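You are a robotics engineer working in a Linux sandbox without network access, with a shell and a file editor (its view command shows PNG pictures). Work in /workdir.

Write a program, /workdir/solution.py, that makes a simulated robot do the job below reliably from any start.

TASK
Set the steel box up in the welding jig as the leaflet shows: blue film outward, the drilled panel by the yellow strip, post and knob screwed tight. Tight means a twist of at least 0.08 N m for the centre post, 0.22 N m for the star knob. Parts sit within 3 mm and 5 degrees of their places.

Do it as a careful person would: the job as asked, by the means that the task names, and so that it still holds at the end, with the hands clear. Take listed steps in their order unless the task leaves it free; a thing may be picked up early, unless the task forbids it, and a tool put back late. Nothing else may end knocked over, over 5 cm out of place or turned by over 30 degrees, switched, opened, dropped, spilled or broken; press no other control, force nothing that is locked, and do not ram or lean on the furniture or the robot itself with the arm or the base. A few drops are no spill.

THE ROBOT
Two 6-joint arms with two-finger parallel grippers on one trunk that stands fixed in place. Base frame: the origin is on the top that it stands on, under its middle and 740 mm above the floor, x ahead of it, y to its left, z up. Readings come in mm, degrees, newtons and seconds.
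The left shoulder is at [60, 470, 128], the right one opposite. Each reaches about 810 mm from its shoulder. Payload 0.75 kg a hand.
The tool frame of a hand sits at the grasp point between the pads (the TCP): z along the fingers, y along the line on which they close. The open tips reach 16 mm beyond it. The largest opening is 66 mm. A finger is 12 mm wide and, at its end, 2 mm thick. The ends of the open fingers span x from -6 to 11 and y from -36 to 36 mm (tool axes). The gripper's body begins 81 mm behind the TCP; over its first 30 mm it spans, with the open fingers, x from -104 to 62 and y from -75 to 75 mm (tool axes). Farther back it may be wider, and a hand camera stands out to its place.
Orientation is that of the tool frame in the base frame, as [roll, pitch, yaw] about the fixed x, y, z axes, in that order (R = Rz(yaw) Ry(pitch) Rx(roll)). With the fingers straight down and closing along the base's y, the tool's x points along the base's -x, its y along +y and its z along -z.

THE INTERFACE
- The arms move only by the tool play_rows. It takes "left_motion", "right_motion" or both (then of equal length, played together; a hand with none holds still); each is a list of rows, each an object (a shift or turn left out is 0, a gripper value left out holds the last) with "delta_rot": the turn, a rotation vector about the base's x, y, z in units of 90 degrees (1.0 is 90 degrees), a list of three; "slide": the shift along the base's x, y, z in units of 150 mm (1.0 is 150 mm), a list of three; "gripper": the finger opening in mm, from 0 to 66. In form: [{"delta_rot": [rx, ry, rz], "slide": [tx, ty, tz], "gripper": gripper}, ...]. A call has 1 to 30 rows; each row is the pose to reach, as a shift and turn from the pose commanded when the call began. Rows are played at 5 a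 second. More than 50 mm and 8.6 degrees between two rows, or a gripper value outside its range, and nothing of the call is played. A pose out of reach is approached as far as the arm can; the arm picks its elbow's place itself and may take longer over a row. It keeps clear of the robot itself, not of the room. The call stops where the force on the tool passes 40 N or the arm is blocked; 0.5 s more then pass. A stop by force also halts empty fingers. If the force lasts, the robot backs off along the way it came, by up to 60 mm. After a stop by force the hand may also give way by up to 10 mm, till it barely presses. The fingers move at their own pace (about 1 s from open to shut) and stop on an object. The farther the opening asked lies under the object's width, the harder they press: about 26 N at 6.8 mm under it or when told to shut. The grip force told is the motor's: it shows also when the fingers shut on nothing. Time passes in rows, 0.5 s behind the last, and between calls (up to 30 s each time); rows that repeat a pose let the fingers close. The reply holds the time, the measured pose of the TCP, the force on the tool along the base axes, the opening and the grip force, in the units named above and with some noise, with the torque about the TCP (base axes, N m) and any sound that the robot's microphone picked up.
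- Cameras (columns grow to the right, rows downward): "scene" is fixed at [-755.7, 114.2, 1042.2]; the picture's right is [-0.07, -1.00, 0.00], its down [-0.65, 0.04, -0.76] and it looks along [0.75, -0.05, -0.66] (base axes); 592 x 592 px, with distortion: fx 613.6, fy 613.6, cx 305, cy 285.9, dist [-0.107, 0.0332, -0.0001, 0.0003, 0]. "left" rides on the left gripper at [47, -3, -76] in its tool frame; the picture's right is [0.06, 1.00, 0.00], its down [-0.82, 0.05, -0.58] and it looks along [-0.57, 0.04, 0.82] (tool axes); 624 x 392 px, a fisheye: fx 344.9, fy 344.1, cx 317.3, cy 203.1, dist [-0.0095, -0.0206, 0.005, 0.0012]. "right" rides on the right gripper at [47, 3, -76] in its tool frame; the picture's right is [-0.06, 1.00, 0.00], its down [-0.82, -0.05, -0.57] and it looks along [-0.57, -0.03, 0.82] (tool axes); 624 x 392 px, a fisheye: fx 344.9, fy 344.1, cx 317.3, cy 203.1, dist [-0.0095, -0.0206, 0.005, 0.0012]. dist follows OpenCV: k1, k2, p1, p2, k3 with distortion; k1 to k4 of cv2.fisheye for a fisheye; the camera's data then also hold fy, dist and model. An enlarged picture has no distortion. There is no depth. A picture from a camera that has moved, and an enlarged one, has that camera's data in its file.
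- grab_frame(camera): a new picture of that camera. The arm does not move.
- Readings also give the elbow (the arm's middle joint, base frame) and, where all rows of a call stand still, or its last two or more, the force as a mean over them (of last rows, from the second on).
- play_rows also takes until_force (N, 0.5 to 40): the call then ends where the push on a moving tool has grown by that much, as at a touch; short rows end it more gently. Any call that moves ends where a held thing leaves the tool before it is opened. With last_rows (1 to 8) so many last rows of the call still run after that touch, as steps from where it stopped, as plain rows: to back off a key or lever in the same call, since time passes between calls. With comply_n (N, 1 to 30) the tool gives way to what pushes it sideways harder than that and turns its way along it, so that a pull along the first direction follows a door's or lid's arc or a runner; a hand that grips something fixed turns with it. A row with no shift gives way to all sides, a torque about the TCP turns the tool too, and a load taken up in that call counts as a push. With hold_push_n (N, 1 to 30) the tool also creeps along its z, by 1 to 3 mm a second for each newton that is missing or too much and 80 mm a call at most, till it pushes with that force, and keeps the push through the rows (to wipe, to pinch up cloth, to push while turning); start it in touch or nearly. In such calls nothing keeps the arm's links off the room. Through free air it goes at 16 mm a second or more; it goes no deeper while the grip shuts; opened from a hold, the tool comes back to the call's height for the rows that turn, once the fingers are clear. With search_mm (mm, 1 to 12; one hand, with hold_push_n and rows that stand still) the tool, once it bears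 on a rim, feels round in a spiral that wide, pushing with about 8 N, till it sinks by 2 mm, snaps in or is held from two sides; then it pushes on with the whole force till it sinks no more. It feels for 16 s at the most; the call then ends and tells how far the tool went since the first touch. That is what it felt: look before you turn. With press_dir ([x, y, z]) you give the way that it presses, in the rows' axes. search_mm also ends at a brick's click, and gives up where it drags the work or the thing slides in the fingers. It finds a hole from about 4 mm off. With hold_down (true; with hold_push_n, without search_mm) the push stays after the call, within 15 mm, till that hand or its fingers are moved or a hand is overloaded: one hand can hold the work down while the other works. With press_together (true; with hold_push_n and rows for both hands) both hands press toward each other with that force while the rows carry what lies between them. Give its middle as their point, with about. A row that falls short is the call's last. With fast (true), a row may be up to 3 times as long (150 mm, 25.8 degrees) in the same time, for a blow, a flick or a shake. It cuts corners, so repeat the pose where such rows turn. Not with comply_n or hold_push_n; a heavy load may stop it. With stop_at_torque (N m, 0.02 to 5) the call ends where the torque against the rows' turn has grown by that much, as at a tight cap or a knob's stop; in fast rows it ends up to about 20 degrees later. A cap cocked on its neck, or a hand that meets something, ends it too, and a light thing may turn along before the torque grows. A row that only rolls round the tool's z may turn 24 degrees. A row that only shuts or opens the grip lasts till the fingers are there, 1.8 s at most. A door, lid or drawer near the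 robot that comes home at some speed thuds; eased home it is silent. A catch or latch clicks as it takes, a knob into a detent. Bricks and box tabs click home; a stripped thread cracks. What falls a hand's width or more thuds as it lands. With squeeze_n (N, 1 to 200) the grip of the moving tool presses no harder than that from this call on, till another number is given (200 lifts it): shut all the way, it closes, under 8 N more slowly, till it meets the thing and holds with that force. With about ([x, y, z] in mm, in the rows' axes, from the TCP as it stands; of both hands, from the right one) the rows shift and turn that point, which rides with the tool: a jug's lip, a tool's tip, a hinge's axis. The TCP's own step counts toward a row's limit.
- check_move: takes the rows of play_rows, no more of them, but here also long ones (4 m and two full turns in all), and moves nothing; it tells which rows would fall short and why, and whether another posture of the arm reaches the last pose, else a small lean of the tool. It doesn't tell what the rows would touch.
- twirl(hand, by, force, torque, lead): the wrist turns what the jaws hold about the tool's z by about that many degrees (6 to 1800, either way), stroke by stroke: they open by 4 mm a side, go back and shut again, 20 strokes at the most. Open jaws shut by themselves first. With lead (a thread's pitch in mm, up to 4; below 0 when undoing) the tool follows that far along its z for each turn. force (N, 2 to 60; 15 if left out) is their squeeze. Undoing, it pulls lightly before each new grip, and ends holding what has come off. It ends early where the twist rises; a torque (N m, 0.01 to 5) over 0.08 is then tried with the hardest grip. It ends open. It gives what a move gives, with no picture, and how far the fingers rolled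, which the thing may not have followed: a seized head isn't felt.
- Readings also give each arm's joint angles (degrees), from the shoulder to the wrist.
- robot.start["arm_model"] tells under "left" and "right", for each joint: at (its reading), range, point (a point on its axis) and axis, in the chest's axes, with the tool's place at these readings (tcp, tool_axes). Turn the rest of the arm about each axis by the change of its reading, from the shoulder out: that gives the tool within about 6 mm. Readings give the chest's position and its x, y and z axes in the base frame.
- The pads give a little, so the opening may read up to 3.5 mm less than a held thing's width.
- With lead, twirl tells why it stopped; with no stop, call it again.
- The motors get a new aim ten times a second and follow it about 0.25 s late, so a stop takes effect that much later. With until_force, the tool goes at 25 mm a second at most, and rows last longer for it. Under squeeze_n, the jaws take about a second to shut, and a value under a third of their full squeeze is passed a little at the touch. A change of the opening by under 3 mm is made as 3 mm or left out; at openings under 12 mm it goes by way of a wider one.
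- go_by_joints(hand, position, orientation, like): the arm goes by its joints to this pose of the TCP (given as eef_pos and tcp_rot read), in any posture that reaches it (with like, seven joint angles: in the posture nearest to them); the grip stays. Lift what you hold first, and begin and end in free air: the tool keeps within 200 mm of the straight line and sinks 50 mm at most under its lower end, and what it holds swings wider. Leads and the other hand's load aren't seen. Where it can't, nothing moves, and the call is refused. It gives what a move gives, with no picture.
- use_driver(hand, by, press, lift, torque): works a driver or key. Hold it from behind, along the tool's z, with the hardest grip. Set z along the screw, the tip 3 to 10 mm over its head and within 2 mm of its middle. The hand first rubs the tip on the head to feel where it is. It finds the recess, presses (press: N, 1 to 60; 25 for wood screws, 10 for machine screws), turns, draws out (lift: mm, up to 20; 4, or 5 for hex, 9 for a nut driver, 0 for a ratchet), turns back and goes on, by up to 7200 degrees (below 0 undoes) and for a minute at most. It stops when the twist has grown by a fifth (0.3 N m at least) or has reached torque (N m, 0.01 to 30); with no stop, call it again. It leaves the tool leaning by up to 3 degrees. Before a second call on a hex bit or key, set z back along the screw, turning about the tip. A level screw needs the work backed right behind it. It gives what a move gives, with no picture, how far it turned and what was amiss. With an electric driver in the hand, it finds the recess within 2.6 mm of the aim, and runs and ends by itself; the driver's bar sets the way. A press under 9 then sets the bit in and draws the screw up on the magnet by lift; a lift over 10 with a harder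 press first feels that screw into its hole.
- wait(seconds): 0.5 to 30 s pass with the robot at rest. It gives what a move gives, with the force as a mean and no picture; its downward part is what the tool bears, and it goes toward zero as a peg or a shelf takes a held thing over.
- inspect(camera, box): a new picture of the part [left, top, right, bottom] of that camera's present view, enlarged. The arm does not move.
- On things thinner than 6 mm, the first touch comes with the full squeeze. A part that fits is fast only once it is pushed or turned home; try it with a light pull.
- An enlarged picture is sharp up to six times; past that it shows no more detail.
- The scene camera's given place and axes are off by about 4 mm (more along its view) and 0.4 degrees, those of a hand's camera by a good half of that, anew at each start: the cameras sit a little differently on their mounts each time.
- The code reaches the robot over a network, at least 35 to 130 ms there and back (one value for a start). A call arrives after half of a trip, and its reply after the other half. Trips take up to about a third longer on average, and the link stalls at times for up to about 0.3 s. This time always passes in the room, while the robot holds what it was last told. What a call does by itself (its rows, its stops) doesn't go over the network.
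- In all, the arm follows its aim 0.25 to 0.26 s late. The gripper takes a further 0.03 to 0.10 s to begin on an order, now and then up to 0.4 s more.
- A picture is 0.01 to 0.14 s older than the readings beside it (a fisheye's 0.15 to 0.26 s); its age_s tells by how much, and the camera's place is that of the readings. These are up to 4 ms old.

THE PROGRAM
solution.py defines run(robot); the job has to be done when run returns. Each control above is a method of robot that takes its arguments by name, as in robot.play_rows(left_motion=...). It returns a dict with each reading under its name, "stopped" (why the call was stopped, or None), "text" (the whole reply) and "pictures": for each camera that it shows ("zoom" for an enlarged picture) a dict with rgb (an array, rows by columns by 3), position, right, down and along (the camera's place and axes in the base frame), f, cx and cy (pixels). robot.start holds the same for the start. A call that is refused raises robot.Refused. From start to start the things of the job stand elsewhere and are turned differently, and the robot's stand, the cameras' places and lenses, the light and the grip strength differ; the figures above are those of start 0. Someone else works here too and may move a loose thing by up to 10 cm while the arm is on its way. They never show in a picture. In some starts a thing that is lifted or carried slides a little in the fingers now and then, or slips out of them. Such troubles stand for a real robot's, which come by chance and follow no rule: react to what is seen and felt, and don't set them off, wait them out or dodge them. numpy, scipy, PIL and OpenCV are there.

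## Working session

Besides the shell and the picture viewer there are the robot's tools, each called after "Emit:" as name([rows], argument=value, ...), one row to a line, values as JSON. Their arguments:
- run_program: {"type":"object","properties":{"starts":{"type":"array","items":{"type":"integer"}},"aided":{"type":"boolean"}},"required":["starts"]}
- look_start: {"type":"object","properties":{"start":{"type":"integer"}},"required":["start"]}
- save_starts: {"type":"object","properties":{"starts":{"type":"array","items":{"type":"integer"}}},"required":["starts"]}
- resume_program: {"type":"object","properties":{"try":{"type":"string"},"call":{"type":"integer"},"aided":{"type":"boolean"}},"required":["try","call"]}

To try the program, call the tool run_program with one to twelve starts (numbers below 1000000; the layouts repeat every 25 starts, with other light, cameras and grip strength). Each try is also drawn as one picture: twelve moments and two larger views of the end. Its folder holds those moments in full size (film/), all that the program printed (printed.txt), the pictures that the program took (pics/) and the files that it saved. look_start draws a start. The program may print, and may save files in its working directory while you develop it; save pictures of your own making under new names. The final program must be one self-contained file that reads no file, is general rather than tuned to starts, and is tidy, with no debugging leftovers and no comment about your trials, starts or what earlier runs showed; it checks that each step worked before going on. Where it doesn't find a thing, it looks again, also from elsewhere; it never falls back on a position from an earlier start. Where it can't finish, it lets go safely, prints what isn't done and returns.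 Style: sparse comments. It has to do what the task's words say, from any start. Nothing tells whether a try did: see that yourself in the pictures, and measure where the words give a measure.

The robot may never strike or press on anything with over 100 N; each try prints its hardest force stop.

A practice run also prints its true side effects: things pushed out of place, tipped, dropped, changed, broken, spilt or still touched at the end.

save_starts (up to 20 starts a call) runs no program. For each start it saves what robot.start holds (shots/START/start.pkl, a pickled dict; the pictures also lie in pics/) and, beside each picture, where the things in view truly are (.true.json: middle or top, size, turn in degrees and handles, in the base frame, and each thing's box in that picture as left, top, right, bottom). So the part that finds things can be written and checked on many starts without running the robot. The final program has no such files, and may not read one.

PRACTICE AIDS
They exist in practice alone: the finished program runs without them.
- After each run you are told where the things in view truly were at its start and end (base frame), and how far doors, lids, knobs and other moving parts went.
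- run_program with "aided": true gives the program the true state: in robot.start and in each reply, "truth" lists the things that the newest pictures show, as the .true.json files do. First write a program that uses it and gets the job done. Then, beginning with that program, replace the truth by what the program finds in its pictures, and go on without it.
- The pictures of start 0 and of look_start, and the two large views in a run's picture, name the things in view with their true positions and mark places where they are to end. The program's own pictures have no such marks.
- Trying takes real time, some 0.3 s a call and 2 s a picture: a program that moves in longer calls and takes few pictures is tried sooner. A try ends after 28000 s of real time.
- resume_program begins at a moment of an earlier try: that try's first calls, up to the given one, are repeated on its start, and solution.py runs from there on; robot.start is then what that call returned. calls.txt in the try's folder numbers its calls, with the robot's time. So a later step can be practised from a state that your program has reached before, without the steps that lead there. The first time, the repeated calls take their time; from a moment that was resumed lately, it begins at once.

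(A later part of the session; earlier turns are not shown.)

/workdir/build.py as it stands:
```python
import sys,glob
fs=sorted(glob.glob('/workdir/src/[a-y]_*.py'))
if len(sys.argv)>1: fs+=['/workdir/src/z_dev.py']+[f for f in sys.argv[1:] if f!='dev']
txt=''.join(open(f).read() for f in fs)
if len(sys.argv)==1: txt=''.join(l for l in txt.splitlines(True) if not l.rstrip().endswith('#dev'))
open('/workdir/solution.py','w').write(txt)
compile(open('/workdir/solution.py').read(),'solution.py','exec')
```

```bash
cd /workdir; cat src/l_hands.py; cat src/j_plan.py
```

```text
class Handler(Scout):
    """Takes parts and sets them down."""

    PROBES = ((0, 0), (0, 0), (0, 0.9), (0, -0.9), (1.2, 0), (-1.2, 0))

    def __init__(self, robot, side, world=None):
        super().__init__(robot, side, world)
        self.planner = Planner(self.arm, self.world)
        self.width, self.clear, self.misses, self.bound_for = 0.0, 0.0, 0, None

    @property
    def tip(self):
        """The foot of the held part in the tool's frame."""
        return inv(self.G)[:3, 3]

    def approach(self, part, seats):
        """Stand off a part, with a plan to take it for the first of these seats that it can be brought to."""
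        arm, planner = self.arm, self.planner
        turns, looks = [0, 70], 0
        for _ in range(24):
            if part.T is None:
                self.seek(part)
            plan = next(filter(None, (planner.choose(part, seat) for seat in seats())), None)
            if plan is None and turns:
                self.look_closely(part, turns.pop(0))
                continue
            if plan is None:
                self.world.lose(part)
                raise OutOfReach("the %s cannot be taken where it lies" % part.name)
            T = part.T @ plan.G
            say('plan', part, 'cost %.1f width %d opening %d lean %d' % (plan.cost, plan.grip.width, plan.opening, lean(T)), 'BOLD %.1f' % plan.grip.cost if plan.seat.manner is BOLD else '', arm.joints(T))  #dev
            if not self.go(planner.standoff(T), plan.opening, [T]):
                planner.shun(T)
                continue
            if self.review(arm.look(), part) and (gap(part.T @ plan.G, T) < vec(8 + looks, 5 + 2 * looks)).all():
                around = self.world.surroundings(part)
                cost, opening = planner.taking(part, part.T @ plan.G, plan.grip.width, around, plan.seat.manner)
                if cost < math.inf:
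                    return plan._replace(opening=opening)
            looks += 1
            if looks > 6:
                break
        raise Trouble("the %s is not where it was seen" % part.name)

    def take(self, part, seats):
        arm = self.arm
        _, self.bound_for, grip, G, opening = self.approach(part, seats)
        T = part.T @ G
        part.T, G = T @ inv(grip.G), grip.G
        lift = self.planner.lift(part)
        self.planner.shun(T, 1.5)
        arm.fix_aim()
        arm.line(backed(T, 24), grip=opening)
        arm.settle(backed(T, 22), Z * TIPS, (0.8, 0.8, 1.5, 1, 1, 1))
        free = all(arm.creep(backed(T, back), Z * TIPS, (0.5, 0.5, 0.5, 0.8, 0.8, 1)) for back in (10, 0))
        if free:
            arm.settle(T, Z * TIPS, (0.8, 0.8, 0.8, 1.2, 1.2, 1.2), 5)
        if norm(arm.miss(T, Z * TIPS)[:3]) > (4.5 if free else 2.5):
            raise Trouble("the fingers met something on their way to the %s" % part.name)
        say('at grip', arm.miss(T, Z * TIPS))  #dev
        self.width = arm.grip(0)
        say('gripped', self.width, arm.miss(T, Z * TIPS))  #dev
        if not grip.width - 4.5 < self.width < grip.width + grip.play:
            arm.grip(opening)
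            raise Trouble("the %s was missed" % part.name)
        self.planner.shunned.pop()
        self.held, self.width, part.base = part, max(grip.width, self.width), None
        slid = inv(part.T @ G) @ arm.T
        self.G = G @ pose(slid[:3, 3] * (1, 0, 1), rot(rotvec(slid[:3, :3]) * Y))
        arm.load = part.mass
        T = arm.T
        self.clear = T[2, 3] + lift
        if not arm.line(shifted(T, Z * lift), 7):
            raise Trouble("the %s does not come free" % part.name)
        say('lifted', arm.miss(shifted(T, Z * lift), Z * TIPS), arm.opening)  #dev

    def destination(self, seats):
        """The first of these seats that the held part can be brought to, and the number of its pose."""
        obstacles = self.world.obstacles(self.held)
        for seat in seats:
            cost, k = self.planner.placing(self.held, self.G, self.width, seat, obstacles)
            if cost < math.inf:
                return seat, k
        raise Trouble("the %s cannot be set down as it is held" % self.held.name)

    def sight(self, seat):
        """Measure where the seat is and how the part sits in the fingers."""
        views, afar = [self.arm.look()], self.held in self.world.panels and seat.base is self.world.jig
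        if seat.base:
            self.anchor(views[0], seat.base)
        if not (afar and self.fit_in_hand(views + self.from_afar()) or self.fit_in_hand(views)) and seat.base:
            raise Trouble("the %s does not show in the fingers" % self.held.name)

    def lower(self, at, end):
        """Go down in short strokes to a height, or till the part bears on something; the height that was reached."""
        arm, tip = self.arm, self.tip
        height = -arm.miss(at(0), tip)[2]
        for _ in range(8):
            step = (height - end) / max(1, math.ceil((height - end) / 10))
            free = arm.creep(at(height - step), tip, (0.45, 0.45, 0.8, 0.5, 0.5, 25 / self.held.radius))
            height = -arm.miss(at(0), tip)[2]
            if not free or height < end + 2:
                break
        return height

    def enter(self, seat, k, gate):
        """Thread the held part through a gate, feeling about for it if it catches."""
        arm, part = self.arm, self.held
        within = (0.4, 0.4, 1.2, 0.8, 0.8, min(0.8, 25 / part.radius))
        for aside in self.PROBES:
            def at(rise):
                return seat.over(k, rise, aside) @ self.G

            if gap(arm.T, at(gate + 3))[0] > 8:
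                arm.line(at(gate + 5), 9)
            arm.settle(at(gate + 3), self.tip, within)
            self.sight(seat)
            arm.settle(at(gate + 3), self.tip, within)
            say('at gate', gate, aside, arm.miss(at(gate + 3), self.tip))  #dev
            height = self.lower(at, max(gate - 6, -1))
            if height < max(gate - 3, 1.5):
                return at, height
            arm.line(shifted(arm.T, Z * 6))
        raise Trouble("the %s does not go in" % part.name)

    def insert(self, seat, k):
        """Bring the held part into a seat."""
        arm, part = self.arm, self.held

        def at(rise, aside=0.0):
            return seat.over(k, rise, (0, aside)) @ self.G

        if not self.go(at(seat.hover, seat.bulge), beyond=[at(0)]):
            self.planner.shun(at(0))
            raise Trouble("there is no way to the place of the %s" % part.name)
        self.clear = arm.T[2, 3]
        arm.fix_aim()
        self.sight(seat)
        if seat.bulge:
            arm.settle(at(74, seat.bulge), self.tip, (0.8, 0.8, 2, 1, 1, 1))
            arm.line(at(seat.gates[0] + 5, seat.bulge), 7)
        way, height = at, seat.hover
        for gate in seat.gates:
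            way, height = self.enter(seat, k, gate)
        if height > 30 or not seat.gates:
            arm.line(way(9), 9)
            height = 9.0
        if height > 0.5:
            height = self.lower(way, -1 if seat.base else -3)
        if seat.base:
            if part not in (self.world.ring, self.world.washer):
                self.sight(seat)
            say('landed', round(height, 1), deviation(arm.T @ inv(self.G), seat.goal(k)))  #dev
            self.check_landing(seat, k)

    def check_landing(self, seat, k):
        """Make sure that the held part has gone home. If not, its tilt may tell which way to shift the next try."""
        part, landed = self.held, self.arm.T @ inv(self.G)
        far, turn = gap(landed, seat.goal(k))
        turn = turn if part.period >= 180 else angle(landed[:3, 2], Z)
        home, trim = far < 3.5 and turn < 3.5, 0 * Z
        if part in self.world.panels:
            # An end that lies too far out rides high on a corner foot of the jig, or slips askew past it.
            off, rise = deviation(landed, seat.goal(k)), landed[2, 0] * part.skin[:, 0].max()
            askew = abs(off[0]) > 2 and abs(off[5]) > 1.1
            home = far < 6 and off[2] + abs(rise) < 6 and not askew
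            trim = -np.clip(off[0] if askew else rise / 3, -1.1, 1.1) * seat.goal(k)[:3, 0]
        elif part is self.world.cover:
            # The higher lip rides on a panel.
            home = home and turn < 2.3
            trim = -1.3 * unit(landed[:3, 2] * (1, 1, 0))
        seat.trim = 0 * Z if home else 0.6 * seat.trim + trim
        if not home:
            raise Trouble("the %s does not go home" % part.name)

    def release(self):
        arm, part = self.arm, self.held
        part.T = arm.T @ inv(self.G)
        arm.grip(min(66, self.width + 10))
        self.held, arm.load = None, 0.0
        T = part.T @ self.G
        arm.line(backed(T, 20), 7)
        arm.line(self.planner.standoff(T))

    def recover(self):
        """After a mishap, get the hand clear and find out what became of the part in it."""
        arm, part = self.arm, self.held
        if part and arm.grip(0) < self.width / 2.5:
            part.T = arm.T @ inv(self.G)
            self.world.lose(part)
            self.held, arm.load = None, 0.0
            arm.grip(min(66, self.width + 10))
        say('recover', arm.opening, bool(self.held))  #dev
        with contextlib.suppress(Trouble):
            if not self.held and arm.T[2, 3] < 170:
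                arm.line(backed(arm.T, 20), 7)
            arm.line(raised(arm.T, self.clear if self.held else min(arm.T[2, 3] + 30, 200), arm.shoulder), 7)
        arm.fix_aim()
        if self.held:
            self.fit_in_hand([arm.look()])

    def withdraw(self):
        """Put down whatever is still held, and take the hand up and clear."""
        arm = self.arm
        with contextlib.suppress(Trouble):
            if self.held:
                self.insert(*self.destination(self.planner.stopovers(self.held)))
                self.release()
        with contextlib.suppress(Trouble):
            if self.held:
                arm.line(shifted(arm.T, -Z * self.held.lowest(arm.T @ inv(self.G))), 5, until_force=8)
        arm.grip(66 if arm.T[2, 3] > 160 else max(arm.opening, self.width + 10))
        with contextlib.suppress(Trouble):
            arm.line(raised(arm.T, 260, arm.shoulder))


def lean(T):
    return angle(T[:3, 2], -Z)


def backed(T, distance):
    return T @ pose(-Z * distance)


def leans(poses, grips):
    """The tool's lean for each grip on a part in each of these poses."""
    return np.degrees(np.arccos(np.clip(-np.array([g.G[:3, 2] for g in grips]) @ np.array(poses)[:, 2, :3].T, -1, 1)))


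Manner = collections.namedtuple("Manner", "steepest give step spin worst spots spares")
Plan = collections.namedtuple("Plan", "cost seat grip G opening")
CAREFUL = Manner(steepest=61, give=0.0, step=7.5, spin=15, worst=2, spots=3, spares=((16, 0), (9, 0.7)))
BOLD = Manner(steepest=71, give=3.5, step=2.5, spin=5, worst=9, spots=7, spares=((16, 0), (9, 0.7), (34, 0.7)))


class Seat:
    """Where a part is to go: poses on a base, and the heights over them at which it has to enter something."""

    def __init__(self, base, poses, gates=(), hover=None, bulge=0.0, steepest=53, manner=CAREFUL):
        self.base, self.poses, self.gates, self.bulge, self.manner = base, poses, gates, bulge, manner
        self.hover = hover or max(gates, default=0) + 22
        self.steepest = steepest if base else manner.steepest
        self.trim = np.zeros(3)

    def goal(self, k):
        return self.poses[k] if self.base is None else self.base.T @ self.poses[k]

    def over(self, k, rise, aside=(0, 0)):
        return shifted(self.goal(k) @ pose((*aside, 0)), Z * rise + self.trim)


class Planner:
    """Weighs holds and places by the arm's reach and the room round the hand."""

    STANDOFF = 50.0

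    def __init__(self, arm, world):
        self.arm, self.world = arm, world
        self.shunned = []

    def shun(self, T, penalty=4.0):
        """Make a pose dearer; from a penalty of 4 on it is not tried again."""
        self.shunned.append((T, penalty))

    def hopeful(self, poses, steepest):
        """A quick test of many tool poses for their lean, the arm's length and the table."""
        wrists = poses[..., :3, 3] - HAND * poses[..., :3, 2] - self.arm.shoulder
        lowest = (poses[..., 2, :3] @ CORNERS.T).min(-1) + poses[..., 2, 3]
        return ((poses[..., 2, 2] < -math.cos(math.radians(steepest))) & (lowest > -2)
                & (np.linalg.norm(wrists, axis=-1) < UPPER + FORE + 20))

    def strain(self, poses, obstacles, opening, load, give):
        """How awkward it is to go through these poses; infinite where it cannot be done."""
        balls, reach, room, postures = hand_points(opening, give), 30.0, 25.0, []
        for T in poses:
            room = min(room, obstacles.around(T, balls, limit=25))
            if room < 6.2:
                return math.inf
            postures.append(self.arm.model.joints(T, load))
            reach = min(reach, self.arm.slack(postures[-1]))
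            if reach < 0.3:
                return math.inf
        if np.ptp(postures, axis=0).max() > 40 or obstacles.around_arm(postures[0], self.arm.shoulder) < 10:
            return math.inf
        penalty = sum(penalty for T, penalty in self.shunned if (gap(poses[0], T) < vec(12, 7)).all())
        bend = 0.5 * (40 / postures[0][2]) ** 2 + (max(0, postures[0][2] - 125) / 14) ** 2
        return bend + 5 / (1.5 + reach) + 3 / (room - 5) + (lean(poses[0]) / 40) ** 2 + (penalty if penalty < 4 else math.inf)

    def standoff(self, T):
        return shifted(backed(T, self.STANDOFF), Z * lean(T) / 4)

    def lift(self, part):
        """How far a part has to go straight up to be free of the others."""
        post = self.world.post
        aside = norm((part.centre - self.world.jig.centre)[:2])
        if part in self.world.panels and aside < 110:
            return 85.0
        return max(25.0, apply(post.T, Z * 125)[2] - part.T[2, 3]) if post.base and aside < 8 else 25.0

    def taking(self, part, T, width, obstacles, manner):
        """The cost of taking a part with the tool at T, and the opening to come with."""
        if self.arm.slack(self.arm.model.joints(shifted(T, Z * 25), part.mass)) > 0:
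            way = [T, backed(T, 12), backed(T, 25), self.standoff(T)]
            for spare, extra in manner.spares:
                opening = min(66.0, width + spare)
                cost = self.strain(way, obstacles, opening, 0.0, manner.give)
                if cost < math.inf:
                    return cost + extra, opening
        return math.inf, 66.0

    def placing(self, part, G, width, seat, obstacles):
        """The cost of the best of a seat's poses for a part held in this way, and that pose's number."""
        poses = np.array([seat.goal(k) @ G for k in range(len(seat.poses))])
        opening, options = min(66.0, width + 8), [(math.inf, 0)]
        for k in np.flatnonzero(self.hopeful(poses, seat.steepest + 2)):
            T = poses[k]
            if (lean(T) / 40) ** 2 + 0.6 < min(options)[0]:
                if seat.base is None:
                    # Where the fingers reach the table first, the part is let go that little above it.
                    T = shifted(T, Z * np.clip(1.5 - apply(T, hand_points(opening)[:, :3])[:, 2].min(), 0, 4))
                way = [T, backed(T, 20), self.standoff(T), shifted(T, Z * 15), shifted(T, Z * seat.hover)]
                options.append((self.strain(way, obstacles, opening, part.mass, seat.manner.give), k))
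        return min(options)

    def takes_well(self, part, T, grips, useful, most):
        """Whether a part that lay at T could be taken by a useful one of these grips, at a bearable cost."""
        here, part.T = part.T, T
        around = self.world.surroundings(part)
        part.T = here
        poses = T @ part.spins() @ np.array([g.G for g in grips])[:, None]
        return any(useful(i) and self.taking(part, poses[i, j], grips[i].width, around, CAREFUL)[0] < most
                   for i, j in sorted(np.argwhere(self.hopeful(poses, 56)), key=lambda ij: poses[tuple(ij)][2, 2]))

    def stopovers(self, part, goal=None, count=None, bringer=None):
        """Seats where a part can be taken anew for its goal, in the first so many of its rests; then with less room to spare."""
        w = self.world
        if part in w.panels:
            yield Seat(w.rack, [slot @ pose(R=rz(a)) for slot in w.free_slots() for a in (0, 180)], (18,), hover=95)
            return
        spots = [spot for spot in w.bare_spots(part) if norm(spot - (bringer or self.arm).shoulder) < 660]
        obstacles, grips = w.obstacles(part), part.grips(CAREFUL)

        def serving(R):
            T = part.lying(R, Z)
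            return [g for g in grips if lean(T @ g.G) < 56 and min(apply(T @ g.G, PALM)[:, 2]) > 9]

        @functools.cache
        def reaches_goal(i):
            return not goal or self.placing(part, upright[i].G, upright[i].width, goal, obstacles)[0] < 8

        upright = serving(UPRIGHT)
        for manner, (R, _) in itertools.product((CAREFUL, BOLD), part.rests[:count]):
            poses = [part.lying(rz(a) @ R, spot) for spot in spots[:manner.spots] for a in ANY_WAY]
            poses = [P for P in poses if obstacles.around(P, with_radius(part.skin, 0), table=False) > 12]
            if R is UPRIGHT:
                poses = [P for P in poses if self.takes_well(part, P, upright, reaches_goal, 4.5 if manner is CAREFUL else 8)]
            elif manner is CAREFUL:
                onward = serving(ON_SIDE) if R[2, 2] < -0.2 else upright
                poses = [P for P in poses if self.takes_well(part, P, onward, lambda i: True, 6)]
            spins = part.spins()[:1] if R is UPRIGHT else part.spins()[::3]
            yield Seat(None, [P @ S for P in poses for S in spins], manner=manner)

    def choose(self, part, seat):
        """The best plan to take a part for a seat, with G the tool's pose on the part as it lies; or None."""
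        around, without = self.world.surroundings(part), self.world.obstacles(part)
        grips, spins = part.grips(seat.manner), part.spins(seat.manner.spin)
        if not seat.poses:
            return None
        holds = spins @ np.array([g.coming for g in grips])[:, None]
        first = np.where(self.hopeful(part.T @ holds, seat.manner.steepest), leans(part.T @ spins, grips), math.inf)
        last = leans([seat.goal(k) for k in range(len(seat.poses))], grips).min(1)
        ends = [g.cost for g in grips] + np.where(last > seat.steepest, math.inf, (last / 40) ** 2)
        bounds = ends + (first.min(1) / 40) ** 2 + 1.2
        plan = Plan(math.inf, seat, None, None, None)
        for i in np.argsort(bounds):
            if bounds[i] >= plan.cost:
                break
            grip = grips[i]
            cost, opening, j = min((*self.taking(part, part.T @ holds[i, j], grip.width, around, seat.manner), j)
                                   for j in np.flatnonzero(first[i] < math.inf))
            if cost + ends[i] + 0.6 < plan.cost:
                cost += grip.cost + self.placing(part, grip.G, grip.width, seat, without)[0]
                plan = min(plan, Plan(cost, seat, grip, holds[i, j], opening), key=lambda p: p.cost)
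        return plan if plan.grip else None
```

```bash
cd /workdir; python3 build.py && python3 lint.py && python3 build.py dev
```

```text
undefined names set()
unknown attributes {'_replace', 'inspect', 'check_move', 'wait', 'Refused', 'go_by_joints', 'grab_frame', 'play_rows'}
unused {'wrap'}
```

Emit:
run_program(starts=[75,76,77,78,79,80,82,83,84,85,86,87], aided=true)

```text
start 75: the program did not end by itself; ended at 907 s after 606 calls; force stops 0; side effects: none; picture: runs/041_start75/film.png
truly, at the start (base frame, mm): slotted block middle [422.0, 146.0, 14.0], turned -1.0 degrees; drilled side panel middle [454.0, 492.0, 45.0], turned -62.0 degrees; slotted block middle [344.0, 56.0, 14.0], turned -148.0 degrees; short side panel middle [413.0, 471.0, 45.0], turned -62.0 degrees; slotted block middle [92.0, 115.0, 14.0], turned 55.0 degrees; long side panel middle [495.0, 513.0, 45.0], turned -62.0 degrees; slotted block middle [214.0, 63.0, 14.0], turned -154.0 degrees; short side panel middle [373.0, 449.0, 45.0], turned -62.0 degrees; purge ring middle [659.0, 492.0, 7.0], turned 42.0 degrees; top cover middle [153.0, -81.0, 15.0], turned -31.0 degrees; thrust washer middle [778.0, 345.0, 5.0], turned 162.0 degrees; centre post middle [584.0, 421.0, 70.0], turned -106.0 degrees; star knob middle [528.0, 199.0, 12.0], turned 160.0 degrees; panel rack middle [434.0, 481.0, 14.0], turned -152.0 degrees; leaflet middle [601.0, 101.0, 133.0], turned -137.0 degrees; peg board middle [563.0, 349.0, 12.0], turned -106.0 degrees
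truly, at the end (base frame, mm): slotted block middle [271.0, 295.0, 30.0], turned -135.0 degrees; drilled side panel middle [279.0, 287.0, 56.0], turned -135.0 degrees; slotted block middle [359.0, 207.0, 30.0], turned 46.0 degrees; slotted block middle [253.0, 190.0, 30.0], turned -45.0 degrees; slotted block middle [376.0, 313.0, 30.0], turned 135.0 degrees; short side panel middle [368.0, 304.0, 56.0], turned 135.0 degrees; top cover middle [316.0, 250.0, 98.0], turned 46.0 degrees; thrust washer middle [315.0, 250.0, 118.0], turned 102.0 degrees; centre post middle [315.0, 251.0, 74.0], turned -106.0 degrees; star knob middle [205.0, -23.0, 12.0], turned 59.0 degrees; leaflet middle [601.0, 101.0, 133.0], turned -137.0 degrees
254 v23 TIGHT centre post 0.21
514 v60 TROUBLE the long panel does not come free
811 v103 TROUBLE the arm was stopped on its way

start 76: the program ran to its end; ended at 1212 s after 812 calls; force stops 0; side effects: none; picture: runs/041_start76/film.png
truly, at the start (base frame, mm): slotted block middle [187.0, 156.0, 14.0], turned 118.0 degrees; drilled side panel middle [518.0, 503.0, 45.0], turned -38.0 degrees; slotted block middle [357.0, 157.0, 14.0], turned 110.0 degrees; short side panel middle [490.0, 466.0, 45.0], turned -38.0 degrees; slotted block middle [457.0, 232.0, 14.0], turned 146.0 degrees; long side panel middle [547.0, 539.0, 45.0], turned -38.0 degrees; slotted block middle [86.0, 54.0, 14.0], turned -88.0 degrees; short side panel middle [462.0, 430.0, 45.0], turned -38.0 degrees; purge ring middle [668.0, 338.0, 7.0], turned 56.0 degrees; top cover middle [254.0, -26.0, 15.0], turned 135.0 degrees; thrust washer middle [707.0, 671.0, 5.0], turned 132.0 degrees; centre post middle [696.0, 479.0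, 70.0], turned -139.0 degrees; star knob middle [538.0, 365.0, 15.0], turned 174.0 degrees; panel rack middle [504.0, 484.0, 14.0], turned -128.0 degrees
truly, at the end (base frame, mm): slotted block middle [377.0, 384.0, 30.0], turned 135.0 degrees; drilled side panel middle [279.0, 358.0, 56.0], turned -136.0 degrees; slotted block middle [359.0, 278.0, 30.0], turned 46.0 degrees; short side panel middle [261.0, 269.0, 56.0], turned -45.0 degrees; slotted block middle [271.0, 366.0, 30.0], turned -135.0 degrees; long side panel middle [350.0, 286.0, 56.0], turned 46.0 degrees; slotted block middle [253.0, 260.0, 30.0], turned -45.0 degrees; short side panel middle [369.0, 376.0, 56.0], turned 135.0 degrees; top cover middle [315.0, 322.0, 98.0], turned 44.0 degrees; thrust washer middle [316.0, 322.0, 118.0], turned 9.0 degrees; centre post middle [315.0, 322.0, 75.0], turned -79.0 degrees; star knob middle [315.0, 322.0, 135.0], turned -174.0 degrees; panel rack middle [504.0, 484.0, 14.0], turned -128.0 degrees; leaflet middle [544.0, 93.0, 133.0], turned -135.0 degrees; peg board middle [639.0, 430.0, 12.0], turned -139.0 degrees
260 v23 TIGHT centre post 0.22
1208 v108 TIGHT star knob 0.37
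1208 v108 DONE
real 1318 s, sim 1212 s

start 77: the program ran to its end; ended at 1220 s after 811 calls; force stops 0; side effects: none; picture: runs/041_start77/film.png
truly, at the start (base frame, mm): slotted block middle [143.0, 144.0, 14.0], turned 154.0 degrees; drilled side panel middle [471.0, 532.0, 45.0], turned -51.0 degrees; slotted block middle [143.0, 330.0, 14.0], turned -62.0 degrees; short side panel middle [435.0, 503.0, 45.0], turned -51.0 degrees; slotted block middle [350.0, 53.0, 14.0], turned 105.0 degrees; long side panel middle [507.0, 561.0, 45.0], turned -51.0 degrees; slotted block middle [256.0, 4.0, 14.0], turned -145.0 degrees; short side panel middle [399.0, 474.0, 45.0], turned -51.0 degrees; purge ring middle [597.0, 296.0, 19.0], turned 17.0 degrees; top cover middle [151.0, -164.0, 15.0], turned 131.0 degrees; thrust washer middle [706.0, 468.0, 5.0], turned 83.0 degrees; centre post middle [636.0, 364.0, 70.0], turned -133.0 degrees; star knob middle [517.0, 197.0, 12.0], turned 18.0 degrees; panel rack middle [453.0, 517.0, 14.0], turned -141.0 degrees; peg board middle [585.0, 309.0, 12.0], turned -133.0 degrees
truly, at the end (base frame, mm): slotted block middle [377.0, 313.0, 30.0], turned 135.0 degrees; drilled side panel middle [279.0, 287.0, 56.0], turned -135.0 degrees; slotted block middle [253.0, 189.0, 30.0], turned -45.0 degrees; slotted block middle [359.0, 207.0, 30.0], turned 46.0 degrees; slotted block middle [271.0, 295.0, 30.0], turned -135.0 degrees; short side panel middle [369.0, 305.0, 56.0], turned 135.0 degrees; top cover middle [314.0, 252.0, 98.0], turned -135.0 degrees; thrust washer middle [315.0, 251.0, 118.0], turned 38.0 degrees; centre post middle [315.0, 251.0, 75.0], turned 111.0 degrees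; star knob middle [315.0, 251.0, 135.0], turned 107.0 degrees; peg board middle [584.0, 309.0, 12.0], turned -133.0 degrees; leaflet middle [511.0, -26.0, 133.0], turned -137.0 degrees; panel rack middle [453.0, 517.0, 14.0], turned -141.0 degrees
297 v23 TIGHT centre post 0.12
416 v34 TROUBLE the slotted block does not come free
820 v97 TROUBLE there is no way to the place of the washer
1216 v107 TIGHT star knob 0.38
1216 v107 DONE
real 1348 s, sim 1220 s

start 78: the program ran to its end; ended at 1359 s after 901 calls; force stops 0; side effects: none; picture: runs/041_start78/film.png
truly, at the start (base frame, mm): slotted block middle [98.0, 278.0, 14.0], turned -42.0 degrees; drilled side panel middle [451.0, 522.0, 45.0], turned -13.0 degrees; slotted block middle [109.0, -14.0, 14.0], turned 42.0 degrees; short side panel middle [441.0, 477.0, 45.0], turned -13.0 degrees; slotted block middle [330.0, 13.0, 14.0], turned 176.0 degrees; long side panel middle [462.0, 566.0, 45.0], turned -13.0 degrees; slotted block middle [45.0, 168.0, 14.0], turned -44.0 degrees; short side panel middle [431.0, 432.0, 45.0], turned -13.0 degrees; purge ring middle [619.0, 539.0, 7.0], turned 156.0 degrees; top cover middle [38.0, -165.0, 15.0], turned 126.0 degrees; thrust washer middle [453.0, 154.0, 5.0], turned 62.0 degrees; centre post middle [647.0, 306.0, 70.0], turned -137.0 degrees; star knob middle [489.0, 210.0, 16.0], turned 136.0 degrees; panel rack middle [446.0, 499.0, 14.0], turned -103.0 degrees; peg board middle [592.0, 255.0, 12.0], turned -137.0 degrees
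truly, at the end (base frame, mm): slotted block middle [342.0, 277.0, 30.0], turned 135.0 degrees; drilled side panel middle [244.0, 252.0, 56.0], turned -135.0 degrees; slotted block middle [218.0, 154.0, 30.0], turned -45.0 degrees; short side panel middle [333.0, 269.0, 56.0], turned 135.0 degrees; slotted block middle [235.0, 260.0, 30.0], turned -135.0 degrees; slotted block middle [324.0, 172.0, 30.0], turned 46.0 degrees; short side panel middle [225.0, 162.0, 56.0], turned -45.0 degrees; top cover middle [279.0, 214.0, 98.0], turned 44.0 degrees; thrust washer middle [279.0, 215.0, 118.0], turned -103.0 degrees; centre post middle [279.0, 216.0, 75.0], turned 103.0 degrees; star knob middle [279.0, 216.0, 135.0], turned 157.0 degrees; leaflet middle [551.0, 4.0, 133.0], turned -135.0 degrees; peg board middle [591.0, 255.0, 12.0], turned -137.0 degrees; panel rack middle [446.0, 499.0, 14.0], turned -103.0 degrees
253 v23 TIGHT centre post 0.24
368 v34 TROUBLE the arm was stopped on its way
551 v61 TROUBLE not in place drilled panel
673 v86 TROUBLE the short panel does not go home
1355 v125 TIGHT star knob 0.55
1355 v125 DONE
real 1507 s, sim 1359 s

start 79: the program ran to its end; ended at 1981 s after 1466 calls; force stops 0; side effects: none; picture: runs/041_start79/film.png
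truly, at the start (base frame, mm): slotted block middle [415.0, 94.0, 14.0], turned -9.0 degrees; drilled side panel middle [436.0, 515.0, 45.0], turned -15.0 degrees; slotted block middle [132.0, 108.0, 14.0], turned -178.0 degrees; short side panel middle [425.0, 470.0, 45.0], turned -15.0 degrees; slotted block middle [91.0, 268.0, 14.0], turned -124.0 degrees; long side panel middle [448.0, 559.0, 45.0], turned -15.0 degrees; slotted block middle [287.0, 27.0, 14.0], turned 46.0 degrees; short side panel middle [413.0, 426.0, 45.0], turned -15.0 degrees; purge ring middle [477.0, 160.0, 7.0], turned -47.0 degrees; top cover middle [239.0, -116.0, 15.0], turned 153.0 degrees; thrust washer middle [707.0, 299.0, 5.0], turned -58.0 degrees; centre post middle [624.0, 491.0, 70.0], turned -108.0 degrees; star knob middle [544.0, 265.0, 12.0], turned 148.0 degrees; panel rack middle [430.0, 492.0, 14.0], turned -105.0 degrees; leaflet middle [567.0, 30.0, 133.0], turned -136.0 degrees; peg board middle [601.0, 420.0, 12.0], turned -108.0 degrees
truly, at the end (base frame, mm): slotted block middle [271.0, 295.0, 30.0], turned -135.0 degrees; drilled side panel middle [279.0, 287.0, 56.0], turned -135.0 degrees; slotted block middle [377.0, 313.0, 30.0], turned 135.0 degrees; short side panel middle [421.0, 464.0, 29.0], turned -16.0 degrees; slotted block middle [359.0, 206.0, 30.0], turned 45.0 degrees; long side panel middle [351.0, 215.0, 56.0], turned 45.0 degrees; slotted block middle [253.0, 189.0, 30.0], turned -45.0 degrees; short side panel middle [369.0, 305.0, 56.0], turned 135.0 degrees; purge ring middle [315.0, 251.0, 23.0], turned 114.0 degrees; top cover middle [239.0, -116.0, 15.0], turned 153.0 degrees; thrust washer middle [707.0, 299.0, 5.0], turned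 -58.0 degrees; centre post middle [315.0, 251.0, 74.0], turned 120.0 degrees; star knob middle [544.0, 265.0, 12.0], turned 148.0 degrees; panel rack middle [430.0, 492.0, 14.0], turned -104.0 degrees; peg board middle [601.0, 420.0, 12.0], turned -108.0 degrees
276 v23 TIGHT centre post 0.16
348 v29 TROUBLE the slotted block was missed
382 v30 TROUBLE the arm was stopped on its way
797 v84 TROUBLE the arm was stopped on its way
886 v108 TROUBLE the short panel is not to be found
998 v132 TROUBLE the short panel is not to be found
1086 v156 TROUBLE the short panel is not to be found
1174 v180 TROUBLE the short panel is not to be found
1261 v204 TROUBLE the short panel is not to be found
1349 v228 TROUBLE the short panel is not to be found
1436 v252 TROUBLE the short panel is not to be found
1524 v276 TROUBLE the short panel is not to be found
1612 v300 TROUBLE the short panel is not to be found
1699 v324 TROUBLE the short panel is not to be found
1787 v348 TROUBLE the short panel is not to be found
1874 v372 TROUBLE the short panel is not to be found
1962 v396 TROUBLE the short panel is not to be found
Not finished: the short panel cannot be brought to its place
real 1788 s, sim 1981 s

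start 80: the program ran to its end; ended at 1311 s after 854 calls; force stops 0; side effects: none; picture: runs/041_start80/film.png
truly, at the start (base frame, mm): slotted block middle [203.0, 406.0, 14.0], turned -89.0 degrees; drilled side panel middle [428.0, 522.0, 45.0], turned -60.0 degrees; slotted block middle [-19.0, 141.0, 14.0], turned -122.0 degrees; short side panel middle [388.0, 499.0, 45.0], turned -60.0 degrees; slotted block middle [116.0, 93.0, 14.0], turned -173.0 degrees; long side panel middle [467.0, 545.0, 45.0], turned -60.0 degrees; slotted block middle [301.0, 34.0, 14.0], turned 32.0 degrees; short side panel middle [348.0, 476.0, 45.0], turned -60.0 degrees; purge ring middle [506.0, 348.0, 19.0], turned -161.0 degrees; top cover middle [220.0, -129.0, 15.0], turned 164.0 degrees; thrust washer middle [675.0, 471.0, 5.0], turned -16.0 degrees; centre post middle [617.0, 426.0, 70.0], turned -146.0 degrees; star knob middle [672.0, 286.0, 12.0], turned 169.0 degrees; panel rack middle [408.0, 510.0, 14.0], turned -150.0 degrees; peg board middle [555.0, 384.0, 12.0], turned -146.0 degrees
truly, at the end (base frame, mm): slotted block middle [270.0, 295.0, 30.0], turned -134.0 degrees; drilled side panel middle [279.0, 288.0, 56.0], turned -134.0 degrees; slotted block middle [359.0, 206.0, 30.0], turned 45.0 degrees; short side panel middle [261.0, 198.0, 56.0], turned -45.0 degrees; slotted block middle [377.0, 313.0, 30.0], turned 135.0 degrees; slotted block middle [253.0, 190.0, 30.0], turned -45.0 degrees; short side panel middle [369.0, 305.0, 56.0], turned 135.0 degrees; top cover middle [315.0, 252.0, 98.0], turned 45.0 degrees; thrust washer middle [314.0, 251.0, 118.0], turned -152.0 degrees; centre post middle [315.0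, 251.0, 75.0], turned 81.0 degrees; star knob middle [315.0, 251.0, 135.0], turned 58.0 degrees; leaflet middle [541.0, 22.0, 133.0], turned -136.0 degrees; panel rack middle [408.0, 510.0, 14.0], turned -150.0 degrees; peg board middle [555.0, 384.0, 12.0], turned -146.0 degrees
264 v23 TIGHT centre post 0.18
1307 v106 TIGHT star knob 0.38
1307 v106 DONE
real 1567 s, sim 1311 s

start 82: the program ran to its end; ended at 1177 s after 757 calls; force stops 0; side effects: none; picture: runs/041_start82/film.png
truly, at the start (base frame, mm): slotted block middle [124.0, 119.0, 14.0], turned -98.0 degrees; drilled side panel middle [429.0, 510.0, 45.0], turned -35.0 degrees; slotted block middle [201.0, 82.0, 14.0], turned 44.0 degrees; short side panel middle [402.0, 472.0, 45.0], turned -35.0 degrees; slotted block middle [257.0, 29.0, 14.0], turned 71.0 degrees; long side panel middle [455.0, 548.0, 45.0], turned -35.0 degrees; slotted block middle [0.0, 188.0, 14.0], turned 63.0 degrees; short side panel middle [376.0, 434.0, 45.0], turned -35.0 degrees; purge ring middle [462.0, 380.0, 7.0], turned 41.0 degrees; top cover middle [215.0, -154.0, 15.0], turned 80.0 degrees; thrust washer middle [686.0, 494.0, 5.0], turned 6.0 degrees; centre post middle [629.0, 428.0, 70.0], turned -145.0 degrees; star knob middle [663.0, 279.0, 12.0], turned -124.0 degrees; panel rack middle [415.0, 491.0, 14.0], turned -125.0 degrees; peg board middle [567.0, 386.0, 12.0], turned -145.0 degrees; leaflet middle [495.0, 36.0, 133.0], turned -131.0 degrees
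truly, at the end (base frame, mm): drilled side panel middle [279.0, 287.0, 56.0], turned -135.0 degrees; slotted block middle [252.0, 189.0, 30.0], turned -45.0 degrees; short side panel middle [261.0, 197.0, 56.0], turned -45.0 degrees; slotted block middle [270.0, 295.0, 30.0], turned -135.0 degrees; long side panel middle [350.0, 215.0, 56.0], turned 45.0 degrees; slotted block middle [359.0, 207.0, 30.0], turned 46.0 degrees; short side panel middle [369.0, 304.0, 56.0], turned 135.0 degrees; top cover middle [316.0, 251.0, 98.0], turned 45.0 degrees; thrust washer middle [316.0, 251.0, 118.0], turned -57.0 degrees; centre post middle [315.0, 251.0, 75.0], turned 79.0 degrees; star knob middle [315.0, 251.0, 135.0], turned 122.0 degrees; leaflet middle [495.0, 36.0, 133.0], turned -131.0 degrees; panel rack middle [415.0, 491.0, 14.0], turned -125.0 degrees; peg board middle [567.0, 386.0, 12.0], turned -145.0 degrees
268 v23 TIGHT centre post 0.23
1173 v104 TIGHT star knob 0.35
1173 v104 DONE
real 1342 s, sim 1177 s

start 83: the program ran to its end; ended at 2706 s after 1567 calls; force stops 0; side effects: none; picture: runs/041_start83/film.png
truly, at the start (base frame, mm): slotted block middle [200.0, 377.0, 14.0], turned -157.0 degrees; drilled side panel middle [419.0, 539.0, 45.0], turned -46.0 degrees; slotted block middle [81.0, 80.0, 14.0], turned -74.0 degrees; short side panel middle [385.0, 507.0, 45.0], turned -46.0 degrees; slotted block middle [196.0, 28.0, 14.0], turned 174.0 degrees; long side panel middle [452.0, 571.0, 45.0], turned -46.0 degrees; slotted block middle [87.0, 219.0, 14.0], turned 34.0 degrees; short side panel middle [352.0, 475.0, 45.0], turned -46.0 degrees; purge ring middle [454.0, 156.0, 7.0], turned 145.0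 degrees; top cover middle [123.0, -99.0, 15.0], turned -41.0 degrees; thrust washer middle [611.0, 647.0, 5.0], turned 130.0 degrees; centre post middle [624.0, 472.0, 70.0], turned -158.0 degrees; star knob middle [474.0, 370.0, 16.0], turned 124.0 degrees; panel rack middle [402.0, 523.0, 14.0], turned -136.0 degrees; peg board middle [555.0, 444.0, 12.0], turned -158.0 degrees; leaflet middle [592.0, 66.0, 133.0], turned -134.0 degrees
truly, at the end (base frame, mm): slotted block middle [359.0, 207.0, 30.0], turned 46.0 degrees; drilled side panel middle [279.0, 287.0, 56.0], turned -135.0 degrees; slotted block middle [376.0, 313.0, 30.0], turned 135.0 degrees; short side panel middle [261.0, 198.0, 56.0], turned -45.0 degrees; slotted block middle [271.0, 295.0, 30.0], turned -135.0 degrees; long side panel middle [351.0, 215.0, 56.0], turned 46.0 degrees; slotted block middle [253.0, 189.0, 30.0], turned -45.0 degrees; short side panel middle [351.0, 472.0, 45.0], turned -46.0 degrees; purge ring middle [314.0, 252.0, 23.0], turned 99.0 degrees; top cover middle [123.0, -99.0, 15.0], turned -41.0 degrees; thrust washer middle [611.0, 647.0, 5.0], turned 130.0 degrees; centre post middle [315.0, 251.0, 74.0], turned 53.0 degrees; star knob middle [474.0, 370.0, 16.0], turned 125.0 degrees; panel rack middle [401.0, 522.0, 14.0], turned -136.0 degrees; peg board middle [555.0, 444.0, 12.0], turned -158.0 degrees
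241 v23 TIGHT centre post 0.25
603 v70 TROUBLE the short panel does not come free
721 v98 TROUBLE the short panel is not where it was seen
915 v135 TROUBLE the short panel is not where it was seen
1099 v163 TROUBLE the short panel is not where it was seen
1258 v191 TROUBLE the short panel is not where it was seen
1416 v219 TROUBLE the short panel is not where it was seen
1574 v247 TROUBLE the short panel is not where it was seen
1733 v275 TROUBLE the short panel is not where it was seen
1891 v303 TROUBLE the short panel is not where it was seen
2050 v331 TROUBLE the short panel is not where it was seen
2208 v359 TROUBLE the short panel is not where it was seen
2367 v387 TROUBLE the short panel is not where it was seen
2526 v415 TROUBLE the short panel is not where it was seen
2685 v443 TROUBLE the short panel is not where it was seen
Not finished: the short panel cannot be brought to its place
real 2035 s, sim 2706 s

start 84: the program ran to its end; ended at 1279 s after 855 calls; force stops 0; side effects: none; picture: runs/041_start84/film.png
truly, at the start (base frame, mm): slotted block middle [109.0, -6.0, 14.0], turned -64.0 degrees; drilled side panel middle [485.0, 537.0, 45.0], turned -54.0 degrees; slotted block middle [131.0, 147.0, 14.0], turned -120.0 degrees; short side panel middle [448.0, 510.0, 45.0], turned -54.0 degrees; slotted block middle [127.0, 302.0, 14.0], turned -102.0 degrees; long side panel middle [522.0, 565.0, 45.0], turned -54.0 degrees; slotted block middle [343.0, 15.0, 14.0], turned -156.0 degrees; short side panel middle [411.0, 483.0, 45.0], turned -54.0 degrees; purge ring middle [502.0, 204.0, 7.0], turned 30.0 degrees; top cover middle [169.0, -145.0, 15.0], turned -110.0 degrees; thrust washer middle [738.0, 320.0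, 5.0], turned -77.0 degrees; centre post middle [717.0, 458.0, 70.0], turned -138.0 degrees; star knob middle [532.0, 289.0, 12.0], turned -135.0 degrees; panel rack middle [466.0, 524.0, 14.0], turned -144.0 degrees; leaflet middle [572.0, 41.0, 133.0], turned -135.0 degrees; peg board middle [661.0, 408.0, 12.0], turned -138.0 degrees
truly, at the end (base frame, mm): slotted block middle [377.0, 313.0, 30.0], turned 136.0 degrees; drilled side panel middle [279.0, 287.0, 56.0], turned -134.0 degrees; slotted block middle [271.0, 295.0, 30.0], turned -134.0 degrees; short side panel middle [369.0, 305.0, 56.0], turned 135.0 degrees; slotted block middle [359.0, 207.0, 30.0], turned 46.0 degrees; slotted block middle [253.0, 189.0, 30.0], turned -45.0 degrees; short side panel middle [261.0, 198.0, 56.0], turned -45.0 degrees; top cover middle [316.0, 250.0, 98.0], turned -135.0 degrees; thrust washer middle [315.0, 251.0, 118.0], turned -148.0 degrees; centre post middle [315.0, 251.0, 75.0], turned 85.0 degrees; star knob middle [315.0, 251.0, 135.0], turned 64.0 degrees; leaflet middle [572.0, 41.0, 133.0], turned -135.0 degrees; panel rack middle [466.0, 524.0, 14.0], turned -144.0 degrees
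269 v23 TIGHT centre post 0.18
296 v24 TROUBLE the purge ring does not come free
510 v46 TROUBLE the arm was stopped on its way
527 v49 TROUBLE not in place slotted block
1275 v121 TIGHT star knob 0.36
1275 v121 DONE
real 1448 s, sim 1279 s

start 85: the program ran to its end; ended at 1133 s after 767 calls; force stops 0; side effects: none; picture: runs/041_start85/film.png
truly, at the start (base frame, mm): slotted block middle [90.0, 65.0, 14.0], turned 49.0 degrees; drilled side panel middle [439.0, 519.0, 45.0], turned -48.0 degrees; slotted block middle [201.0, 1.0, 14.0], turned 142.0 degrees; short side panel middle [404.0, 488.0, 45.0], turned -48.0 degrees; slotted block middle [272.0, 41.0, 14.0], turned -33.0 degrees; long side panel middle [473.0, 549.0, 45.0], turned -48.0 degrees; slotted block middle [69.0, 210.0, 14.0], turned 13.0 degrees; short side panel middle [370.0, 458.0, 45.0], turned -48.0 degrees; purge ring middle [706.0, 315.0, 7.0], turned 18.0 degrees; top cover middle [144.0, -175.0, 15.0], turned 5.0 degrees; thrust washer middle [521.0, 610.0, 5.0], turned 76.0 degrees; centre post middle [626.0, 411.0, 70.0], turned -151.0 degrees; star knob middle [472.0, 338.0, 24.0], turned -165.0 degrees; panel rack middle [421.0, 504.0, 14.0], turned -138.0 degrees; peg board middle [560.0, 374.0, 12.0], turned -151.0 degrees
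truly, at the end (base frame, mm): slotted block middle [377.0, 313.0, 30.0], turned 135.0 degrees; drilled side panel middle [279.0, 287.0, 56.0], turned -136.0 degrees; slotted block middle [359.0, 207.0, 30.0], turned 46.0 degrees; short side panel middle [369.0, 305.0, 56.0], turned 135.0 degrees; slotted block middle [270.0, 296.0, 30.0], turned -135.0 degrees; slotted block middle [253.0, 189.0, 30.0], turned -45.0 degrees; purge ring middle [315.0, 252.0, 23.0], turned -103.0 degrees; top cover middle [316.0, 250.0, 98.0], turned 45.0 degrees; thrust washer middle [315.0, 251.0, 118.0], turned 150.0 degrees; centre post middle [315.0, 251.0, 75.0], turned 89.0 degrees; star knob middle [315.0, 251.0, 135.0], turned 2.0 degrees; leaflet middle [503.0, 24.0, 133.0], turned -131.0 degrees; panel rack middle [421.0, 503.0, 14.0], turned -138.0 degrees; peg board middle [560.0, 374.0, 12.0], turned -151.0 degrees
261 v23 TIGHT centre post 0.23
584 v75 TROUBLE the short panel does not go home
1129 v115 TIGHT star knob 0.34
1129 v115 DONE
real 1295 s, sim 1133 s

start 86: the program ran to its end; ended at 1129 s after 727 calls; force stops 0; side effects: none; picture: runs/041_start86/film.png
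truly, at the start (base frame, mm): slotted block middle [404.0, 124.0, 14.0], turned 86.0 degrees; drilled side panel middle [526.0, 539.0, 45.0], turned -38.0 degrees; slotted block middle [80.0, 206.0, 14.0], turned -29.0 degrees; short side panel middle [498.0, 503.0, 45.0], turned -38.0 degrees; slotted block middle [159.0, 70.0, 14.0], turned -97.0 degrees; long side panel middle [555.0, 576.0, 45.0], turned -38.0 degrees; slotted block middle [289.0, -1.0, 14.0], turned -117.0 degrees; short side panel middle [469.0, 467.0, 45.0], turned -38.0 degrees; purge ring middle [755.0, 519.0, 7.0], turned 163.0 degrees; top cover middle [201.0, -185.0, 15.0], turned 136.0 degrees; thrust washer middle [761.0, 294.0, 5.0], turned 109.0 degrees; centre post middle [678.0, 468.0, 70.0], turned -133.0 degrees; star knob middle [481.0, 302.0, 12.0], turned 90.0 degrees; leaflet middle [540.0, 9.0, 133.0], turned -137.0 degrees; panel rack middle [512.0, 521.0, 14.0], turned -128.0 degrees; peg board middle [627.0, 413.0, 12.0], turned -133.0 degrees
truly, at the end (base frame, mm): slotted block middle [359.0, 207.0, 30.0], turned 45.0 degrees; drilled side panel middle [279.0, 287.0, 56.0], turned -136.0 degrees; slotted block middle [377.0, 313.0, 30.0], turned 135.0 degrees; short side panel middle [369.0, 305.0, 56.0], turned 135.0 degrees; slotted block middle [271.0, 295.0, 30.0], turned -135.0 degrees; long side panel middle [350.0, 215.0, 56.0], turned 45.0 degrees; slotted block middle [253.0, 189.0, 30.0], turned -45.0 degrees; short side panel middle [261.0, 198.0, 56.0], turned -45.0 degrees; top cover middle [314.0, 251.0, 98.0], turned -136.0 degrees; thrust washer middle [314.0, 251.0, 118.0], turned 41.0 degrees; centre post middle [315.0, 251.0, 75.0], turned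 -103.0 degrees; star knob middle [315.0, 251.0, 135.0], turned -122.0 degrees; leaflet middle [540.0, 9.0, 133.0], turned -137.0 degrees; panel rack middle [512.0, 521.0, 14.0], turned -128.0 degrees; peg board middle [627.0, 413.0, 12.0], turned -133.0 degrees
273 v23 TIGHT centre post 0.19
1125 v102 TIGHT star knob 0.34
1125 v102 DONE
real 1306 s, sim 1129 s

start 87: the program ran to its end; ended at 1143 s after 759 calls; force stops 0; side effects: none; picture: runs/041_start87/film.png
truly, at the start (base frame, mm): slotted block middle [137.0, 131.0, 14.0], turned -161.0 degrees; drilled side panel middle [438.0, 542.0, 45.0], turned -41.0 degrees; slotted block middle [284.0, 20.0, 14.0], turned -66.0 degrees; short side panel middle [407.0, 507.0, 45.0], turned -41.0 degrees; slotted block middle [88.0, 291.0, 14.0], turned -76.0 degrees; long side panel middle [468.0, 577.0, 45.0], turned -41.0 degrees; slotted block middle [361.0, 73.0, 14.0], turned -148.0 degrees; short side panel middle [377.0, 473.0, 45.0], turned -41.0 degrees; purge ring middle [467.0, 316.0, 7.0], turned 141.0 degrees; top cover middle [225.0, -180.0, 15.0], turned 113.0 degrees; thrust washer middle [421.0, 398.0, 5.0], turned -126.0 degrees; centre post middle [684.0, 458.0, 70.0], turned -163.0 degrees; star knob middle [515.0, 428.0, 24.0], turned 0.0 degrees; panel rack middle [423.0, 525.0, 14.0], turned -131.0 degrees; leaflet middle [506.0, -6.0, 133.0], turned -129.0 degrees; peg board middle [612.0, 436.0, 12.0], turned -163.0 degrees
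truly, at the end (base frame, mm): slotted block middle [271.0, 295.0, 30.0], turned -136.0 degrees; drilled side panel middle [279.0, 287.0, 56.0], turned -137.0 degrees; slotted block middle [253.0, 190.0, 30.0], turned -45.0 degrees; short side panel middle [261.0, 198.0, 56.0], turned -46.0 degrees; slotted block middle [377.0, 313.0, 30.0], turned 135.0 degrees; slotted block middle [359.0, 206.0, 30.0], turned 45.0 degrees; short side panel middle [369.0, 305.0, 56.0], turned 135.0 degrees; purge ring middle [314.0, 251.0, 23.0], turned 141.0 degrees; top cover middle [314.0, 251.0, 98.0], turned 45.0 degrees; thrust washer middle [315.0, 251.0, 118.0], turned -62.0 degrees; centre post middle [315.0, 251.0, 75.0], turned -102.0 degrees; star knob middle [315.0, 251.0, 135.0], turned 112.0 degrees; leaflet middle [506.0, -6.0, 133.0], turned -129.0 degrees; panel rack middle [423.0, 525.0, 14.0], turned -131.0 degrees; peg board middle [611.0, 436.0, 12.0], turned -162.0 degrees
243 v23 TIGHT centre post 0.23
487 v47 TROUBLE the arm was stopped
1139 v102 TIGHT star knob 0.36
1139 v102 DONE
real 1382 s, sim 1143 s
```

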